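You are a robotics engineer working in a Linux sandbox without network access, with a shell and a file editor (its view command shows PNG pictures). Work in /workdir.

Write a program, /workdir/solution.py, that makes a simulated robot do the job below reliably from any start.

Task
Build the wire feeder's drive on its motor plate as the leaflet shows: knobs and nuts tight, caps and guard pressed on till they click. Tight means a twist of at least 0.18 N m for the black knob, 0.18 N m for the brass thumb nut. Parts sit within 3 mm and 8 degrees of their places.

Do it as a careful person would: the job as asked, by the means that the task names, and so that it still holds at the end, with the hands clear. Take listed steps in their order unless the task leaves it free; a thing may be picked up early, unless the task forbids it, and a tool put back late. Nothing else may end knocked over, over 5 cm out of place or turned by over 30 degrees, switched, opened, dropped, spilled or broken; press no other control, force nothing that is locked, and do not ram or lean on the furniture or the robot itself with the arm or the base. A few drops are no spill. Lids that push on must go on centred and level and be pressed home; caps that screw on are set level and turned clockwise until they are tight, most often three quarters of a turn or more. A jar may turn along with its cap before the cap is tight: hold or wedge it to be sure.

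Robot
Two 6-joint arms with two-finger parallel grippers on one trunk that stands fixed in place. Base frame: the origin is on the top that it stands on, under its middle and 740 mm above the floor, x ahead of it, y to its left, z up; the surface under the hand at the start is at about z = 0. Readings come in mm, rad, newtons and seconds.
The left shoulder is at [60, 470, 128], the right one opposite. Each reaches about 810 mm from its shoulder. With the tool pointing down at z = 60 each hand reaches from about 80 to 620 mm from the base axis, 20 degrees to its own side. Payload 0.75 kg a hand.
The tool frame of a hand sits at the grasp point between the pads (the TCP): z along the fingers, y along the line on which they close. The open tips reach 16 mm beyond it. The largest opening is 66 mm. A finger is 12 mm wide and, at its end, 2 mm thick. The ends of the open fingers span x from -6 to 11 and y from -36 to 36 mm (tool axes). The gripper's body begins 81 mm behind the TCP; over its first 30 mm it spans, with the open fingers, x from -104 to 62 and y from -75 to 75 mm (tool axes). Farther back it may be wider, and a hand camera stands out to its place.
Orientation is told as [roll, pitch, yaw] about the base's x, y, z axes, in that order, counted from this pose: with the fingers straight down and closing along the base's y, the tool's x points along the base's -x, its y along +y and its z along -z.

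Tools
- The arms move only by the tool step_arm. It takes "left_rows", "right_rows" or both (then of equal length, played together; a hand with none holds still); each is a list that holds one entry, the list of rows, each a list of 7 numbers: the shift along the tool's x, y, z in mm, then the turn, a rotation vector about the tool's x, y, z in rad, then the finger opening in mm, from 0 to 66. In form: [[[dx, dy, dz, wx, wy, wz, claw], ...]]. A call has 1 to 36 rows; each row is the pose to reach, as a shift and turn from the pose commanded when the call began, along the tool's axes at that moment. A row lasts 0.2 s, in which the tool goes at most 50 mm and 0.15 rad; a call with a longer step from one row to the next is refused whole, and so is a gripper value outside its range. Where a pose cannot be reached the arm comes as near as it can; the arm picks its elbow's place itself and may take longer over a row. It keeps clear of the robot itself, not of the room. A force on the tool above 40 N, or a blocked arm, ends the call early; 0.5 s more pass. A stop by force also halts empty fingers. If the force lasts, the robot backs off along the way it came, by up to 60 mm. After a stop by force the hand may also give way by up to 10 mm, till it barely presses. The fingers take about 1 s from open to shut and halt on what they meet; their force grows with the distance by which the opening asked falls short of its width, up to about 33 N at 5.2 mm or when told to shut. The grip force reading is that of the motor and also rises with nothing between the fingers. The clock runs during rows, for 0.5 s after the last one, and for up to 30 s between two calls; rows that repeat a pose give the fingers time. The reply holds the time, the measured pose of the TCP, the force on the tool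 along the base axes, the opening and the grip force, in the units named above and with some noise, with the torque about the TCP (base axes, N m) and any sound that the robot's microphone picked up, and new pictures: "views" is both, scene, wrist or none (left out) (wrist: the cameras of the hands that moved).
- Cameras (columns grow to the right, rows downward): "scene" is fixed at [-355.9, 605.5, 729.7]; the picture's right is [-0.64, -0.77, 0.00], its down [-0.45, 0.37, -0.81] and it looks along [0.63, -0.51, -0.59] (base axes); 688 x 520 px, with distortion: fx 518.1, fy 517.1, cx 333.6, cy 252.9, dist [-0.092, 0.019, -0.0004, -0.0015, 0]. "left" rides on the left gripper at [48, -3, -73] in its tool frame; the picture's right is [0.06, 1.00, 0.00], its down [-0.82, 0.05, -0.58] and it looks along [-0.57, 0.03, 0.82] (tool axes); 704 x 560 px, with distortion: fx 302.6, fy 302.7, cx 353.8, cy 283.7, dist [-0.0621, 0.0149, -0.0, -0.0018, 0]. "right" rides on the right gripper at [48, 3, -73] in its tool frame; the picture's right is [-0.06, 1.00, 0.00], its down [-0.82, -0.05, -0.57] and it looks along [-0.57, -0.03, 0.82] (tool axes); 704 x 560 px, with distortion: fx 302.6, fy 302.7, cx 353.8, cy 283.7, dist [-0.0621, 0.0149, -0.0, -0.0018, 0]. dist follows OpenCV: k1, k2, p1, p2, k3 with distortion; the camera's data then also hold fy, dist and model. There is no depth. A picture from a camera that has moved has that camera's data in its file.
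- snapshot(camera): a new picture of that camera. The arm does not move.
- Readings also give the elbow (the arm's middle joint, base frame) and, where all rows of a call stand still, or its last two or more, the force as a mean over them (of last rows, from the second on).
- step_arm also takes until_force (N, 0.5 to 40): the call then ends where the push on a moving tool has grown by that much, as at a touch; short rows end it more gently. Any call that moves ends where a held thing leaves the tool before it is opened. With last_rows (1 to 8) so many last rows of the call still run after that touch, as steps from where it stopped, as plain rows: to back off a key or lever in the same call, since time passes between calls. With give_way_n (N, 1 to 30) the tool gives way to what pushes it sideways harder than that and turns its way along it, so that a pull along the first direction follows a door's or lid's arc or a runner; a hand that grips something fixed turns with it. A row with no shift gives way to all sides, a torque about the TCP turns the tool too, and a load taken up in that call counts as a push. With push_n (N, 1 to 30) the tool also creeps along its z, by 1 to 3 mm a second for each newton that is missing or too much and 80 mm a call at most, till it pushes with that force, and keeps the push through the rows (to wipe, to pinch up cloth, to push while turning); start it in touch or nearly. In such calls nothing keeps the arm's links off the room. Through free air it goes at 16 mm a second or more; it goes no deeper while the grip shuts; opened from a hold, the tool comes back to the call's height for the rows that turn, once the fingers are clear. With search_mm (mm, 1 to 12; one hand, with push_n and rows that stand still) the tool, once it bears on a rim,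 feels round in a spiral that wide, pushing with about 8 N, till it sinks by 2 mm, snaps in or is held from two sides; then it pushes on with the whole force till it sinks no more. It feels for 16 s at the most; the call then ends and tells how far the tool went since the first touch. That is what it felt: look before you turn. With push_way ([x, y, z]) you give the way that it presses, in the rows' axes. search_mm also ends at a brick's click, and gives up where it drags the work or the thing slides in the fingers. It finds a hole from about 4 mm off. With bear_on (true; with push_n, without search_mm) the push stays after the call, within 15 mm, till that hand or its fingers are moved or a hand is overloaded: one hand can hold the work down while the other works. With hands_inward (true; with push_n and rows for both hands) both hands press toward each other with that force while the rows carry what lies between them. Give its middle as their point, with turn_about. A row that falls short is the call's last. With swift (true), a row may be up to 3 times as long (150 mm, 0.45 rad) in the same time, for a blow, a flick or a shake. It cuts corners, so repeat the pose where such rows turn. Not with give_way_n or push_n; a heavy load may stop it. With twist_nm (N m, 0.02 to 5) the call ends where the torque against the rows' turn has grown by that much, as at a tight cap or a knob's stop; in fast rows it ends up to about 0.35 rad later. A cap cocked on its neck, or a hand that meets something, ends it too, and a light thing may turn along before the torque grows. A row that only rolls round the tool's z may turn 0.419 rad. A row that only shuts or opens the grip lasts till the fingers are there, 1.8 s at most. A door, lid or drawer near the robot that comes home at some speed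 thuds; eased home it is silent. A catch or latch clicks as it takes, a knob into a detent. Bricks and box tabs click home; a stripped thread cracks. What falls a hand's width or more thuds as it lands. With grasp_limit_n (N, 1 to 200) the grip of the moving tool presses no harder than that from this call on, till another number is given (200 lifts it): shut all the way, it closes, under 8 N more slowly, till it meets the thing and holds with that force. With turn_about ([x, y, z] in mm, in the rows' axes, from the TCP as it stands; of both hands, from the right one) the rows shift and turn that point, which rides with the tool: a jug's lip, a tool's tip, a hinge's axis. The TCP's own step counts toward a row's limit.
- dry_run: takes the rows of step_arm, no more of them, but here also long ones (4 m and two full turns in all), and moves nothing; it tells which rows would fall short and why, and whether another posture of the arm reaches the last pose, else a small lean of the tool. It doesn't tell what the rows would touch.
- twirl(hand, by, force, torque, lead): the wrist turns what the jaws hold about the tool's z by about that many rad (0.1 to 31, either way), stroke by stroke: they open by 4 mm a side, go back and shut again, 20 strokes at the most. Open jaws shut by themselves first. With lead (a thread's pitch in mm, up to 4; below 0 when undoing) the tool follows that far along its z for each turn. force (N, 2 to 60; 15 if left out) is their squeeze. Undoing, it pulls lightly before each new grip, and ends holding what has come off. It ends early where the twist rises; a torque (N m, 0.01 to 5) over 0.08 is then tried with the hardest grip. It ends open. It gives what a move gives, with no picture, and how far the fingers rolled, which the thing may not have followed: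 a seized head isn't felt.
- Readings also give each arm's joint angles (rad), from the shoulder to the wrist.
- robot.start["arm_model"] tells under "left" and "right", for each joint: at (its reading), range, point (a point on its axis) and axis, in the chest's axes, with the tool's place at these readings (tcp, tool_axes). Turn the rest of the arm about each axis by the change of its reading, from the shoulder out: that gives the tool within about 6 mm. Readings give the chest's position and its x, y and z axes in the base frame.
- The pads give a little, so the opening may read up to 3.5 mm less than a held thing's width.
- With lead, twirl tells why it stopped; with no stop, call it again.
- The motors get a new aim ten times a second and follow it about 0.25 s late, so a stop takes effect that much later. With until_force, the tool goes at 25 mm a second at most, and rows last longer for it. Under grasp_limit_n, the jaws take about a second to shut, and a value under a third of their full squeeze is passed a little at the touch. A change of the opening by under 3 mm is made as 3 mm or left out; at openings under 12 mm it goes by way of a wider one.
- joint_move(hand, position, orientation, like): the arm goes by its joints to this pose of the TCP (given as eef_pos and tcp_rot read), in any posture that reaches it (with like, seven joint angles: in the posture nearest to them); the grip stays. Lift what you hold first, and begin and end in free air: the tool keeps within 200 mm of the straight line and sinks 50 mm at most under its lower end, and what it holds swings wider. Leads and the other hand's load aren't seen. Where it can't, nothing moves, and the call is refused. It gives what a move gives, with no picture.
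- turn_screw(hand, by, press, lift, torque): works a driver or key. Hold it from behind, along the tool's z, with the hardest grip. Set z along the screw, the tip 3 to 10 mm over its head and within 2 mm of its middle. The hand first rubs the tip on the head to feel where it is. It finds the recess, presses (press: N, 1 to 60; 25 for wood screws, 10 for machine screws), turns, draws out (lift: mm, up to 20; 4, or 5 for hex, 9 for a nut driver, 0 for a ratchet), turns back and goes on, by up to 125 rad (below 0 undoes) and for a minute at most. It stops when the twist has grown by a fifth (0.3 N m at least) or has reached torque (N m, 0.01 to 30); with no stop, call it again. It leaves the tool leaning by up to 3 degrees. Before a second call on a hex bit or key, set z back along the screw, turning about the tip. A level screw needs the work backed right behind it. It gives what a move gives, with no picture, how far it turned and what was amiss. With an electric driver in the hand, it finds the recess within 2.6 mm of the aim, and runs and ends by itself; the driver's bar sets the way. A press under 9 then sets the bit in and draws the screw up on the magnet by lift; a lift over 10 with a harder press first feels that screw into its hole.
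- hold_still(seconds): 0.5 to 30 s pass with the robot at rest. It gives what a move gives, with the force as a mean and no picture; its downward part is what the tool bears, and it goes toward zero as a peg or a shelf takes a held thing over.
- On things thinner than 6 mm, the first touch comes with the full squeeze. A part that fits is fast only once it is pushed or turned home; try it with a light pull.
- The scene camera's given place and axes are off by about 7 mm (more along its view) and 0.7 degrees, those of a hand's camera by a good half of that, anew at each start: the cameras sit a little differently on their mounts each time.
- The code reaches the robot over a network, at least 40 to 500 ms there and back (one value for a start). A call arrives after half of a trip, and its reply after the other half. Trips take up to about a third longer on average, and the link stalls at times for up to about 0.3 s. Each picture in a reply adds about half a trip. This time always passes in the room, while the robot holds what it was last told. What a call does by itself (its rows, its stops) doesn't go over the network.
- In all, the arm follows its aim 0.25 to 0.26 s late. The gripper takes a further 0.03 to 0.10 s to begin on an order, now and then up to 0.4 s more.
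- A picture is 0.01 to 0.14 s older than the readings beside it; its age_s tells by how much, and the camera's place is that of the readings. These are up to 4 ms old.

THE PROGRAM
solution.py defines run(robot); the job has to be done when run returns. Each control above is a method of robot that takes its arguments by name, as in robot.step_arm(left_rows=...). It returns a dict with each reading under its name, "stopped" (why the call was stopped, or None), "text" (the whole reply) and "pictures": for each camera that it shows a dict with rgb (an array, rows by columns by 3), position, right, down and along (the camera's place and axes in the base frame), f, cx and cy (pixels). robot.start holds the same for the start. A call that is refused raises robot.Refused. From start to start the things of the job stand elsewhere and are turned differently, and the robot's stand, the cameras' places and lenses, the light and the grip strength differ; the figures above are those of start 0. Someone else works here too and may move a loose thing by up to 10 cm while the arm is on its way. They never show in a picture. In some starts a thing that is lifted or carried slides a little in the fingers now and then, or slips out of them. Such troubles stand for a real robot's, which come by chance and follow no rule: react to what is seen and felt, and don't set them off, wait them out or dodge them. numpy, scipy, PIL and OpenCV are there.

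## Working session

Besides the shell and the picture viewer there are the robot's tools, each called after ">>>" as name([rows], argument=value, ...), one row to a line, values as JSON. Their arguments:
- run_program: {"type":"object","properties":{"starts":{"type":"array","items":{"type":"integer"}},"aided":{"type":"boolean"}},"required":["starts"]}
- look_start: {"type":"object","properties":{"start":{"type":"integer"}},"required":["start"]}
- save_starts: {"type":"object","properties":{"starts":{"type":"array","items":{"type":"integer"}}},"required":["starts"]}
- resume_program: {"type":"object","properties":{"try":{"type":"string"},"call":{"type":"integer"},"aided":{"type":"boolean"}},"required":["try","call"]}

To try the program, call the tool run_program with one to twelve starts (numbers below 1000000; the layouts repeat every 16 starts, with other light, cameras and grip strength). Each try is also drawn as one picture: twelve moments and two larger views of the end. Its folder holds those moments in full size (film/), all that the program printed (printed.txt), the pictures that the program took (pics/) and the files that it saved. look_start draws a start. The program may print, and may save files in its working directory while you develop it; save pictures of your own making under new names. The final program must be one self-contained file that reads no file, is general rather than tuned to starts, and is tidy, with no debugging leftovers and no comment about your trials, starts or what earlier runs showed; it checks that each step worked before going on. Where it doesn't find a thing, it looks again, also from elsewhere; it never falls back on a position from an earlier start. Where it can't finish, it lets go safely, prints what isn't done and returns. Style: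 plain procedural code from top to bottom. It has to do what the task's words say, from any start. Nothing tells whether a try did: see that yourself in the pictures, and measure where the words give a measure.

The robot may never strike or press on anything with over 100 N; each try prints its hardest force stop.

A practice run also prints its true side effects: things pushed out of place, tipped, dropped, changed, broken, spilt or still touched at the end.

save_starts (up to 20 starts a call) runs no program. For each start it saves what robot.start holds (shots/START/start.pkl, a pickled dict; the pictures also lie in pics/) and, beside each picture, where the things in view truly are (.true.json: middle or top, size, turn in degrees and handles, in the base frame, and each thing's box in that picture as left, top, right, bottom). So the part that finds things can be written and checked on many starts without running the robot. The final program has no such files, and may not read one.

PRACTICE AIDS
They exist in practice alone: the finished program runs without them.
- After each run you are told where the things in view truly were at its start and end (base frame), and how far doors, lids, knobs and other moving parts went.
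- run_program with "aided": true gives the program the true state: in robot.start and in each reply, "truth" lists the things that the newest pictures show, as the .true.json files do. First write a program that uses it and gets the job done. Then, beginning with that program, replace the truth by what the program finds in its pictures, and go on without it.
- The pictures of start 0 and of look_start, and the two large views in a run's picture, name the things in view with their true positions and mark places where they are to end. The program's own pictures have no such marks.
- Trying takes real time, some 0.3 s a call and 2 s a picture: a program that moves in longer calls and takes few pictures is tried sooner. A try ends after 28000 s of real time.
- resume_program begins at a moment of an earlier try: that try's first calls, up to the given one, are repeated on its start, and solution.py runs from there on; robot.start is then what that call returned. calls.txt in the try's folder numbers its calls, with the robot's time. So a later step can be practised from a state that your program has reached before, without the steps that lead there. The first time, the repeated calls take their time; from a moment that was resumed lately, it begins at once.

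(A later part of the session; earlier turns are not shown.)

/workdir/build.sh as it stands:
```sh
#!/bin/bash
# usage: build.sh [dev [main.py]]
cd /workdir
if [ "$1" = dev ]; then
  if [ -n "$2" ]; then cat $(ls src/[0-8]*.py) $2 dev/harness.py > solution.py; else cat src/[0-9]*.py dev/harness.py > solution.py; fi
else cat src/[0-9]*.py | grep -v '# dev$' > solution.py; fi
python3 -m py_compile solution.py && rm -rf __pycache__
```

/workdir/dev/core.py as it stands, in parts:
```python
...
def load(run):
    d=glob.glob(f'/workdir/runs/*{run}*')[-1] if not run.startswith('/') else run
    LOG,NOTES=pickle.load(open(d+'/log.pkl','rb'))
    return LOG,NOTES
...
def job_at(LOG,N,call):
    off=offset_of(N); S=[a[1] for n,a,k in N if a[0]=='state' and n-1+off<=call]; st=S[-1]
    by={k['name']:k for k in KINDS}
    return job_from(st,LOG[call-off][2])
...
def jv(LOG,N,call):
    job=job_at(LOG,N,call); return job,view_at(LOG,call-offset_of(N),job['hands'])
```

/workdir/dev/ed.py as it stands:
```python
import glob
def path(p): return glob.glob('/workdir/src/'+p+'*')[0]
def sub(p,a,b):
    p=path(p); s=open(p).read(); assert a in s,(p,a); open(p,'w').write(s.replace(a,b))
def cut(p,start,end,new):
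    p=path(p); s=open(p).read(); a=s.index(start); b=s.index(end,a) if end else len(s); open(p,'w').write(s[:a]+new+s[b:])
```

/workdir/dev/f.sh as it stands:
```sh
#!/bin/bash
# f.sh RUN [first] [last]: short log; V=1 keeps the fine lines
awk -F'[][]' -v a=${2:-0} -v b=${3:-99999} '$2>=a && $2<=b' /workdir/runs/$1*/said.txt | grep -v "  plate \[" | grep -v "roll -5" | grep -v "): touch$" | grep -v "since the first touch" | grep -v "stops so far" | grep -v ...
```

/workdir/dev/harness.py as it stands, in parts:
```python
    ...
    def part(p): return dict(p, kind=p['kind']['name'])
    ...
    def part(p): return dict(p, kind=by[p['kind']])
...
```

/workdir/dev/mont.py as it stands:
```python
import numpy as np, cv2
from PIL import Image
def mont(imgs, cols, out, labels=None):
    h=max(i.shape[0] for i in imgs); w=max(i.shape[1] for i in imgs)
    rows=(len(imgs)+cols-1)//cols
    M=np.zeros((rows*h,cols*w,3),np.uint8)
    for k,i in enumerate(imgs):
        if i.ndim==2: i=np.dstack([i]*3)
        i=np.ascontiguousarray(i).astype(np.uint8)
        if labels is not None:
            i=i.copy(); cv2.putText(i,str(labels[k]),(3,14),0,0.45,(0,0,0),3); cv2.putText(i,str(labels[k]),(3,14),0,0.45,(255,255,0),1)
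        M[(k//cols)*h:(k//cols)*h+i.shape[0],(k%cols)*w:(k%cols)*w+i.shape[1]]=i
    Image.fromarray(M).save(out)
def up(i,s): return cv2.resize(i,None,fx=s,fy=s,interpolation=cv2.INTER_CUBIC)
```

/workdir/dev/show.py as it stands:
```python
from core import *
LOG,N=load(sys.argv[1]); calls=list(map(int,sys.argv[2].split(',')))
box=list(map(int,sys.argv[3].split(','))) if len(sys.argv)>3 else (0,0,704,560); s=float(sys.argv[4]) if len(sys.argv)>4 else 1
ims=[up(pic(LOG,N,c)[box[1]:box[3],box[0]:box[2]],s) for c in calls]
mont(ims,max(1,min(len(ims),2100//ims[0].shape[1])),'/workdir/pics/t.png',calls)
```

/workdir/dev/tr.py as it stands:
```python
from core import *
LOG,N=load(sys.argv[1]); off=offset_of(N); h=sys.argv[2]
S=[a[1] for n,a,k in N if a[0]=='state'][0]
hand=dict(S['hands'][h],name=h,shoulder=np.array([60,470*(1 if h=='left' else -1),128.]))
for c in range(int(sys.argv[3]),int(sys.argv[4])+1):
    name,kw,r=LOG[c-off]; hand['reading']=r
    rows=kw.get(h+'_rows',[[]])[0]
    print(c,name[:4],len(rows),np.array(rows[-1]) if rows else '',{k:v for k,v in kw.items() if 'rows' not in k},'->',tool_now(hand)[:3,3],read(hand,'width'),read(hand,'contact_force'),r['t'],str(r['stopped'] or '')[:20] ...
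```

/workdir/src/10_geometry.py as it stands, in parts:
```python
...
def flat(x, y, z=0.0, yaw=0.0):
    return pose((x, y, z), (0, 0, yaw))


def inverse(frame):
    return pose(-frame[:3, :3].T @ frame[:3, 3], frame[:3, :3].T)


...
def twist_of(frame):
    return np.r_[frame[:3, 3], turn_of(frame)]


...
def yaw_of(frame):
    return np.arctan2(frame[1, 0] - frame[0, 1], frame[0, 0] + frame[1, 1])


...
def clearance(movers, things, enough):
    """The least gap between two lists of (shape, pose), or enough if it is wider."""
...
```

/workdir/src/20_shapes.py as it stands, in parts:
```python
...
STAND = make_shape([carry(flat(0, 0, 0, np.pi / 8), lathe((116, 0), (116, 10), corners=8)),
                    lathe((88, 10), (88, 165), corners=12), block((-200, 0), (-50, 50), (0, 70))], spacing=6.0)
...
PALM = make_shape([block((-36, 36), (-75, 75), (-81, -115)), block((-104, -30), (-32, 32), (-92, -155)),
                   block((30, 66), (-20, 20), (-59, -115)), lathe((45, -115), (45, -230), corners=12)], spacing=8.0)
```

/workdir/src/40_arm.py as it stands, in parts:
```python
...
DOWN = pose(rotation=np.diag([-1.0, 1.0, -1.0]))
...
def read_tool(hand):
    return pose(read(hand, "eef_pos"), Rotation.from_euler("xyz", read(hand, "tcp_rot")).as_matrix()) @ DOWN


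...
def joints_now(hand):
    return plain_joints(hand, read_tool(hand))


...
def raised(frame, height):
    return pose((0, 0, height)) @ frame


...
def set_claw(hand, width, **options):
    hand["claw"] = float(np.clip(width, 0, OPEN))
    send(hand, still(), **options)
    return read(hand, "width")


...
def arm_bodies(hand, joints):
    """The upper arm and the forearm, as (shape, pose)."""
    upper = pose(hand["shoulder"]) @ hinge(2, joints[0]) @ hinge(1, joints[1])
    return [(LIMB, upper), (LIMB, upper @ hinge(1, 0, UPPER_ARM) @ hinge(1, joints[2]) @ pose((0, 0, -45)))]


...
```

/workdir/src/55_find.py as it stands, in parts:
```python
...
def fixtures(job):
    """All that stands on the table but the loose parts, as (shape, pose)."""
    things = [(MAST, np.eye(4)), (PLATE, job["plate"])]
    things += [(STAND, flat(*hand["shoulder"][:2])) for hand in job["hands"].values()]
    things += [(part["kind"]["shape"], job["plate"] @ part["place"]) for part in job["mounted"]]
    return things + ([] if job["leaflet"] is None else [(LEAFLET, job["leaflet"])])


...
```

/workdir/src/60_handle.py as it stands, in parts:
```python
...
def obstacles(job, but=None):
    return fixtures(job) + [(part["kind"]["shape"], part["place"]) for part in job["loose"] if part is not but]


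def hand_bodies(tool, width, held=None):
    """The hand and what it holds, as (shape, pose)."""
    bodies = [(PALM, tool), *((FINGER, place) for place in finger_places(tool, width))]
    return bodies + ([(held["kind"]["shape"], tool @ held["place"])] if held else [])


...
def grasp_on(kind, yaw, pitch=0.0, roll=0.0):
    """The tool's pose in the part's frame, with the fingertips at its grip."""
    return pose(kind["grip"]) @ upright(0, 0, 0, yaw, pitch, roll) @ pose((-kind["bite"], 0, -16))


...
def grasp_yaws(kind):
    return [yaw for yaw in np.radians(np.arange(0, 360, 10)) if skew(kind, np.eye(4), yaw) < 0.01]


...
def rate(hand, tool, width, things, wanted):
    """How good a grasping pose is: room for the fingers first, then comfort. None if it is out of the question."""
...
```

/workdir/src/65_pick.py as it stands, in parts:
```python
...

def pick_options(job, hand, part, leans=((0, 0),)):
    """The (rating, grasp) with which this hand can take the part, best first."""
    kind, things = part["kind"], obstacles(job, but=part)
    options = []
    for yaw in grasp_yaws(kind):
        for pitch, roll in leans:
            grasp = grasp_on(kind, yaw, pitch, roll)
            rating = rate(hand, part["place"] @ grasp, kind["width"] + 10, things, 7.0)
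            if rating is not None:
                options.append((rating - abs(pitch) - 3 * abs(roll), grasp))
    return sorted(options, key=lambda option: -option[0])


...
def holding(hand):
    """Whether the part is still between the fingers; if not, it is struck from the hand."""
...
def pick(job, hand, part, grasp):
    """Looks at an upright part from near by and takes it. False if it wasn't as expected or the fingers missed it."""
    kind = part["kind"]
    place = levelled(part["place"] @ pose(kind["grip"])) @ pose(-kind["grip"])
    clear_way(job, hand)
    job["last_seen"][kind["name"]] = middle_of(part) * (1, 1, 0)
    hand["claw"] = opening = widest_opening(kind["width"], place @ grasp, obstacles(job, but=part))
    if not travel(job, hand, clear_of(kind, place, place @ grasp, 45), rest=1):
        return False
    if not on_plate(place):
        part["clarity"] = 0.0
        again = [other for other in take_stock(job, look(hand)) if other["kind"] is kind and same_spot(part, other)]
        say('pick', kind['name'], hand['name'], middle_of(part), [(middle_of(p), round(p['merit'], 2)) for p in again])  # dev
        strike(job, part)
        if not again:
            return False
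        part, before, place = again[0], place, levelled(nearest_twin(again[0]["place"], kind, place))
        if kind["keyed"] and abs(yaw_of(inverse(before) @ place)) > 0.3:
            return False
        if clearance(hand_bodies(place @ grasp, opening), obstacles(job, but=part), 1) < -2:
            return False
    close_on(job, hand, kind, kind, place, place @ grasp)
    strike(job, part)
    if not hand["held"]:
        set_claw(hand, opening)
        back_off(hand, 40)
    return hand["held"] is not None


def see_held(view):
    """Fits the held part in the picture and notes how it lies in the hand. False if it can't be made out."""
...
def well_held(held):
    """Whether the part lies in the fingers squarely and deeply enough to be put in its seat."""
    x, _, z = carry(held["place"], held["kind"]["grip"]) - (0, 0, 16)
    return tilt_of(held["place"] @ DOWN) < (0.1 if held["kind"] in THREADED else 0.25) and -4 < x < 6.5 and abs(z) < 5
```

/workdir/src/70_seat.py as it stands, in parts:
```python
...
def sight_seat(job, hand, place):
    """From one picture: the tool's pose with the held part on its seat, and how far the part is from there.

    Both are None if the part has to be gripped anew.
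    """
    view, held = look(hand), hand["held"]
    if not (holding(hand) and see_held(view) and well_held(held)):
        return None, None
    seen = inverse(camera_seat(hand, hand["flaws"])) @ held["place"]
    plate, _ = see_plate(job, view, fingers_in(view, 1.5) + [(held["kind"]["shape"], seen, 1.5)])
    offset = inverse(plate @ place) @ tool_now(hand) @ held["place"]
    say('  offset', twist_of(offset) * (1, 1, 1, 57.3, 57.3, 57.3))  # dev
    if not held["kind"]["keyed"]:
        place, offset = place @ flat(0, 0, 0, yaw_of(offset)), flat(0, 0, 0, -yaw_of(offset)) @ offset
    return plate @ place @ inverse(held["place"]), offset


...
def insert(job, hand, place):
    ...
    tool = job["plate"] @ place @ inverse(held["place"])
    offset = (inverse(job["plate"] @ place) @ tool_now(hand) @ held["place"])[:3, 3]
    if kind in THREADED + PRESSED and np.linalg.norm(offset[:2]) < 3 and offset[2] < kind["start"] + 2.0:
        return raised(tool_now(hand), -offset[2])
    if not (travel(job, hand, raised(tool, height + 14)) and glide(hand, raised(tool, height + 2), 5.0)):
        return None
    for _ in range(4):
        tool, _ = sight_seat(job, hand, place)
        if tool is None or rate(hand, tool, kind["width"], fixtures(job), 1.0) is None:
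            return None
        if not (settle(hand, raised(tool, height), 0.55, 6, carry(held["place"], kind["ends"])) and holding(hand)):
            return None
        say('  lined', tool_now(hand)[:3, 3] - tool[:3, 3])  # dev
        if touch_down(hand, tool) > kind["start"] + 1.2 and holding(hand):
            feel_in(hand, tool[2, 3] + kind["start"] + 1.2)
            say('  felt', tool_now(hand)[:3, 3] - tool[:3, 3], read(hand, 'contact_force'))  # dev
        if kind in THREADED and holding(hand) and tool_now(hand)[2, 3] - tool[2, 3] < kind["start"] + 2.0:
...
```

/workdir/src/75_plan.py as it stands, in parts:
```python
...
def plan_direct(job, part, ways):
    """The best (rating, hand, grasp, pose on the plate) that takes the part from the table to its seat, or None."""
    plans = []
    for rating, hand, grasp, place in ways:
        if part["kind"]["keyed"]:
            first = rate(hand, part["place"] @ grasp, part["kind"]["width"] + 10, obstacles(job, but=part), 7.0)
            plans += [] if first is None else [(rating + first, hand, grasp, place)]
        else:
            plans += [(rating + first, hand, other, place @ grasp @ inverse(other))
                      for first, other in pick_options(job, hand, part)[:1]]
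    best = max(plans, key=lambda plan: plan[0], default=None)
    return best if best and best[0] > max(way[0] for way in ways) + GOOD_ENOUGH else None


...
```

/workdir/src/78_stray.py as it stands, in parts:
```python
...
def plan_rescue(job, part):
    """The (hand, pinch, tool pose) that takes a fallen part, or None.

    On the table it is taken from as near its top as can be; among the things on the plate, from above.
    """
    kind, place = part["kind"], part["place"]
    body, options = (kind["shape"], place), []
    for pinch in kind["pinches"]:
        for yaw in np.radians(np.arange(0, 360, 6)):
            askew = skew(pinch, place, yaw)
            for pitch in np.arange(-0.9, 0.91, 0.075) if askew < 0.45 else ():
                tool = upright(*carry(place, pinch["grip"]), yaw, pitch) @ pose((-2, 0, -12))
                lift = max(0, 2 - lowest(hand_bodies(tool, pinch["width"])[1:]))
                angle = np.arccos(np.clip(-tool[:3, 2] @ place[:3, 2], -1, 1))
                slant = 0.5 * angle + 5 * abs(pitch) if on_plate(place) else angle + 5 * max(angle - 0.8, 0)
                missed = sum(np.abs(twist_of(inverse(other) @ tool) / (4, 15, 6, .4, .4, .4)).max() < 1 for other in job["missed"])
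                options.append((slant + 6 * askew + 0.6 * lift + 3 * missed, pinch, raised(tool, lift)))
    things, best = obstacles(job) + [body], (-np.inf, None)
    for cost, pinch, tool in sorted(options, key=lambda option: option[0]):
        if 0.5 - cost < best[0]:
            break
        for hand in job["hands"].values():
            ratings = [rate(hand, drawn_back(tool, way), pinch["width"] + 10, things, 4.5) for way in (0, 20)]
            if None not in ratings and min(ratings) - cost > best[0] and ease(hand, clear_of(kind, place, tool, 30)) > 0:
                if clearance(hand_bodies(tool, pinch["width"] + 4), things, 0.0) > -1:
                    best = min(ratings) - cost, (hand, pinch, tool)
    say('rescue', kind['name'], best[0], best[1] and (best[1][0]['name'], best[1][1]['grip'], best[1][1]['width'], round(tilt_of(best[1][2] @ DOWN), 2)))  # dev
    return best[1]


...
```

View /workdir/runs/028_start18/film.png

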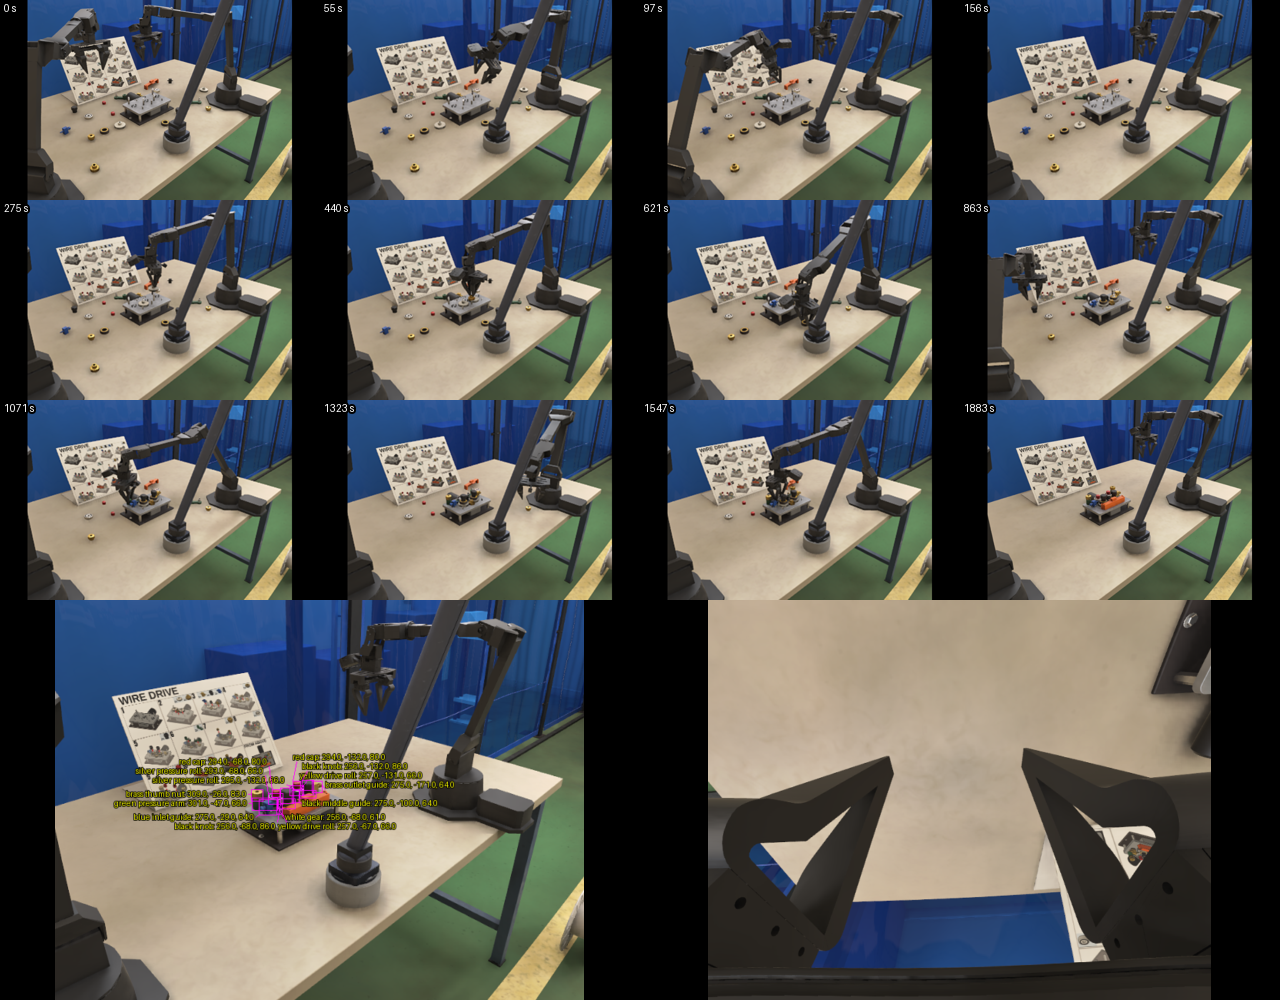

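```bash
cd /workdir; ls -l --time-style=full-iso runs/028*/log.pkl; grep -h "out of reach" runs/028*/said.txt | cut -c1-330 | sed -n '1p;5p;14p'; V=1 dev/f.sh 028_start18 457 500 | grep -v TEXT; cd dev; python3 tr.py 028_start18 right 459 466 | cut -c1-170; V=1 ./f.sh 028_start24 400 410;  V=1 ./f.sh 028_start24 466 484
```

```text
-rw-r--r-- 1 agent agent 73288306 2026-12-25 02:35:05.073970019 +0000 runs/028_start18/log.pkl
-rw-r--r-- 1 agent agent 76729659 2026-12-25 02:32:06.937963508 +0000 runs/028_start21/log.pkl
-rw-r--r-- 1 agent agent 89133341 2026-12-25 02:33:24.034461983 +0000 runs/028_start24/log.pkl
[461] TEXT ["right hand out of reach, approached as far as the arm can: row 1 (row 1: the arm would meet the robot's body; short by 4.0 mm and 0.0 rad)"]
[467] TEXT ["right hand out of reach, approached as far as the arm can: row 5 (row 5: the arm would meet the robot's body; short by 4.0 mm and 0.017 rad)"]
[408] TEXT ["left hand out of reach, approached as far as the arm can: row 1 (row 1: the arm can't take that pose from this posture; short by 0.0 mm and 0.052 rad)"]
[459] pick brass thumb nut right [71.6 -315.7 8.6] [[71.2, -316.2, 8.5], 1.1]
[462] at grip [1.1 1.8 17.3] 0.8
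[466] at grip [0.6 1.4 16.8] 0.7
[470] at grip [3.1 3.1 4.3] 0.7
[474] at grip [2.0 3.0 5.2 ] 0.7
[479] search brass thumb nut [71.6 -315.7 10. ]
[486] stray brass thumb nut [71.2 -316.7 9.4] [1, 0.8, 0.7, 1.6, 3, 0.8, 0.7, 1.6, 1, 0.8, 0.7, 1.6]
[486] direct right -3.8 0.5
[489] pick brass thumb nut right [71.2 -316.7 9.4] [[71.6 , -316.1, 8.6], 1.0]
[492] at grip [1.0 -0.6 0.1] 0.7
[493] width 26.1 25.4
[496] held [-0.0, 0.1, -0.0, 0.0, -0.8, 0.0] 0.6 0.7
[496] slid? [-0.1, 0.1, 0.1, 0.0, -1.6, 0.0] 0.6 
[496] offset [-0.1 0.4 22.2 1.0 -0.4 -0.5 ]
[498] lined [0.4 0.2 19.1]
[499] down [-0.6 -0.4 8.4] [-1.4, -0.9, -1.9]
[500] roll 2.8 2.8 [305.7 -176.0 106.1] 24.6 M0.00 [-5.8, -5.2, 1.2]
459 step 1 [ 0.   0.   0.   0.   0.   0.  43.4] {'views': 'wrist'} -> [  70.44 -317.71   77.45] 44.1 [-0.6, -0.2, 2.0] 1278.4  
460 step 5 [-2.16 -1.55 35.83 -0.01 -0.01  0.01 43.4 ] {} -> [  72.03 -314.24   43.17] 44.1 [0.2, 0.0, 2.5] 1281.1  
461 step 5 [ 0.53  1.64 17.65  0.    0.   -0.   43.4 ] {'until_force': 10.0} -> [  72.01 -314.05   42.37] 44.1 [0.5, -0.1, 1.5] 1282.0  
462 step 1 [ 0.   0.   0.   0.   0.   0.  43.4] {'views': 'wrist'} -> [  72.01 -314.26   42.17] 44.1 [-1.0, 0.0, 2.0] 1283.0  
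463 step 7 [ 1.38  1.04 17.31  0.   -0.    0.   43.4 ] {} -> [  71.91 -314.46   41.97] 44.1 [0.1, 0.2, 1.0] 1284.3  
464 step 7 [ 1.    1.24 17.11  0.    0.   -0.   43.4 ] {} -> [  71.91 -314.56   41.87] 44.1 [0.0, -0.1, 1.2] 1285.3  
465 step 7 [ 0.92  1.19 17.01  0.    0.   -0.   43.4 ] {} -> [  71.91 -314.66   41.76] 44.1 [0.7, -0.3, 1.8] 1286.2  
466 step 1 [ 0.   0.   0.   0.   0.   0.  43.4] {'views': 'wrist'} -> [  71.81 -314.76   41.67] 44.1 [-0.1, 0.6, 1.6] 1287.2  
[401] STOP left hand: the torque grew by the amount asked
[401] roll 5.5 1.9 [306.0 175.7 102.4] 25.0 M-0.00 [-4.6, 2.6, 4.9]
[402] roll 0.0 -0.0 [307.8 176.5 102.6] 37.7 M0.00 [-0.6, 0.7, -0.6]
[406] roll 0.1 0.1 [313. 175.2 98.4 ] 24.5 M0.20 [0.0, 0.0, 6.1]
[407] roll 0.0 0.0 [312.8 175.0 98.4 ] 24.5 M0.40 [-0.9, 0.0, 5.0]
[408] TEXT ["left hand out of reach, approached as far as the arm can: row 1 row 1: the arm can't take that po
[410] examine brass thumb nut [-0.8, 0.7, 0.0, 0.3, -0.3, 0.0, 0.6] [-1.2, 0.7, 1.2, 0.3, -0.4, -0.0, 0.6] [-1
[410] mounted? brass thumb nut True True
[410] shift left
[467] pick silver pressure roll left [370.1 14.8 7.5] [[368.8, 14.3, 6.0], 0.5]
[470] at grip [0.3 0.5 -2.4] 0.7
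[471] width 37.3 36.6
[474] held [0.5, 0.2, -0.1, 0.1, 0.3, 0.0] 0.8 0.7
[474] offset [3.7 -0.2 30.7 0.1 -0.4 0.0]
[476] lined [-0.4 0.4 29.2]
[477] down [0.6 0.3 0.9] [1.0, 0.1, 0.7]
[478] held [0.1, 0.0, -0.1, -0.0, 0.2, 0.0] 0.8 0.7
[478] not inserted
[480] held [-0.1, -0.0, 0.1, 0.0, -0.1, -0.0] 0.8 0.7
[480] put_down left [140. 100. 0. 0. 0. 1.5] 0.0 0.0
[482] down [0.3 0.2 6.4] [0.0, -0.4, -0.2]
[483] jumped [4.8 1.3 -0.1]
```

```bash
cd /workdir/dev; nproc; cat > t2.py <<'EOF'
from core import *
LOG,N=load('028_start18')
for c in (459,461,466,467,470,474,477,492,493):
    job=job_at(LOG,N,c); h=job['hands']['right']; t=read_tool(h); st=[(STAND,flat(60,-470))]
    print(c,t[:3,3],round(yaw_of(t@DOWN),2),joints_now(h),round(clearance([(PALM,t)],st,80),1),round(clearance(hand_bodies(t,44)[1:],st,80),1), round(clearance([(PALM,t)],arm_bodies(h,joints_now(h))[:1],80),1))
LOG,N=load('028_start24')
for c in (406,407,408,409):
    job=job_at(LOG,N,c); h=job['hands']['left']; print(c,joints_now(h),LOG[c][1].get('left_rows',[[0]])[0][-1])
job,v=jv(LOG,N,478); 
EOF
python3 t2.py; python3 show.py 028_start18 459,462,492 0,0,704,560 0.8
```

```text
2
459 [  70.2 -317.2   78.6] 2.1 [ 1.51 -0.38  2.41 -0.    1.12 -0.59] 5.2 22.8 34.8
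461 [  72.4 -313.2   43.6] 2.09 [ 1.49 -0.27  2.48  0.01  0.94 -0.6 ] 9.0 26.2 31.2
466 [  72.2 -313.9   42.9] 2.09 [ 1.49 -0.27  2.49  0.01  0.94 -0.6 ] 8.4 25.7 30.8
467 [  72.4 -311.    30.9] 2.09 [ 1.5  -0.23  2.51 -0.01  0.86 -0.59] 10.1 25.7 33.0
470 [  72.6 -311.3   30.5] 2.09 [ 1.5  -0.23  2.51 -0.01  0.86 -0.58] 9.6 25.4 32.7
474 [  72.8 -312.1   31.3] 2.09 [ 1.49 -0.24  2.51  0.    0.86 -0.61] 9.2 25.1 32.8
477 [  71.5 -312.4   30.6] 2.09 [ 1.51 -0.23  2.51 -0.01  0.86 -0.57] 8.6 24.4 31.4
492 [  72.5 -314.1   26.5] 0.88 [ 1.49 -0.21  2.52  0.    0.85  0.6 ] 6.3 20.2 38.8
493 [  72.1 -314.1   26.4] 0.88 [ 1.48 -0.21  2.52  0.01  0.85  0.59] 6.3 20.3 38.7
406 [-0.86  0.38  1.58 -0.    1.2  -0.71] [0.0, 0.0, 0.0, 0.0, 0.0, 0.14, 0.0]
407 [-0.86  0.38  1.58 -0.    1.19 -0.65] [0.0, 0.0, 0.0, 0.0, 0.0, 0.07, 0.0]
408 [-0.86  0.38  1.58 -0.    1.19 -0.65] [0.0, 0.0, 0.0, 0.0, 0.0, 0.0, 43.4]
409 [-0.86  0.33  1.5  -0.    1.31 -0.65] [-1.185206819755365, -1.3183957888042244, -53.67269318952745, 0.02072871274705087, -0.026731381545582474, -0.003369575809413013, 43.4]
```

```bash
cd /workdir/dev; cat > e1.py <<'EOF'
from ed import *
sub('70_seat','''    if not (holding(hand) and see_held(view) and well_held(held)):''','''    if not (holding(hand) and see_held(view)):''')
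sub('70_seat','''        if tool is None or rate(hand, tool, kind["width"], fixtures(job), 1.0) is None:''','''        if tool is None or not well_held(held) or rate(hand, tool, kind["width"], fixtures(job), 1.0) is None:''')
sub('70_seat','''    Both are None if the part has to be gripped anew.''','''    Both are None if the part doesn't show in the fingers.''')
sub('65_pick','''def pick_options(job, hand, part, leans=((0, 0),)):
    """The (rating, grasp) with which this hand can take the part, best first."""
    kind, things = part["kind"], obstacles(job, but=part)
    options = []
    for yaw in grasp_yaws(kind):
        for pitch, roll in leans:
            grasp = grasp_on(kind, yaw, pitch, roll)
            rating = rate(hand, part["place"] @ grasp, kind["width"] + 10, things, 7.0)
''','''def misses_near(job, tool):
    """How often a grasp at about this pose has failed."""
    return sum((np.abs(twist_of(inverse(other) @ tool)) < (6, 15, 6, 0.3, 0.3, 0.3)).all() for other in job["missed"])


def rate_pick(job, hand, part, grasp):
    """How good this grasp on a loose part is, or None."""
    tool = part["place"] @ grasp
    rating = rate(hand, tool, part["kind"]["width"] + 10, obstacles(job, but=part), 7.0)
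    return None if rating is None else rating - 3 * misses_near(job, tool)


def pick_options(job, hand, part, leans=((0, 0),)):
    """The (rating, grasp) with which this hand can take the part, best first."""
    options = []
    for yaw in grasp_yaws(part["kind"]):
        for pitch, roll in leans:
            grasp = grasp_on(part["kind"], yaw, pitch, roll)
            rating = rate_pick(job, hand, part, grasp)
''')
sub('65_pick','''    if not hand["held"]:
        set_claw(hand, opening)
''','''    if not hand["held"]:
        job["missed"].append(place @ grasp)
        set_claw(hand, opening)
''')
sub('75_plan','''            first = rate(hand, part["place"] @ grasp, part["kind"]["width"] + 10, obstacles(job, but=part), 7.0)''','''            first = rate_pick(job, hand, part, grasp)''')
sub('78_stray','''                missed = sum(np.abs(twist_of(inverse(other) @ tool) / (4, 15, 6, .4, .4, .4)).max() < 1 for other in job["missed"])
                options.append((slant + 6 * askew + 0.6 * lift + 3 * missed, pinch, raised(tool, lift)))''','''                options.append((slant + 6 * askew + 0.6 * lift + 3 * misses_near(job, tool), pinch, raised(tool, lift)))''')
EOF
python3 e1.py; cd ..; ./build.sh dev; df -h . | tail -1; du -sh runs
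```

```text
/dev/vda        252G  4.8G   77G   6% /
2.4G	runs
```

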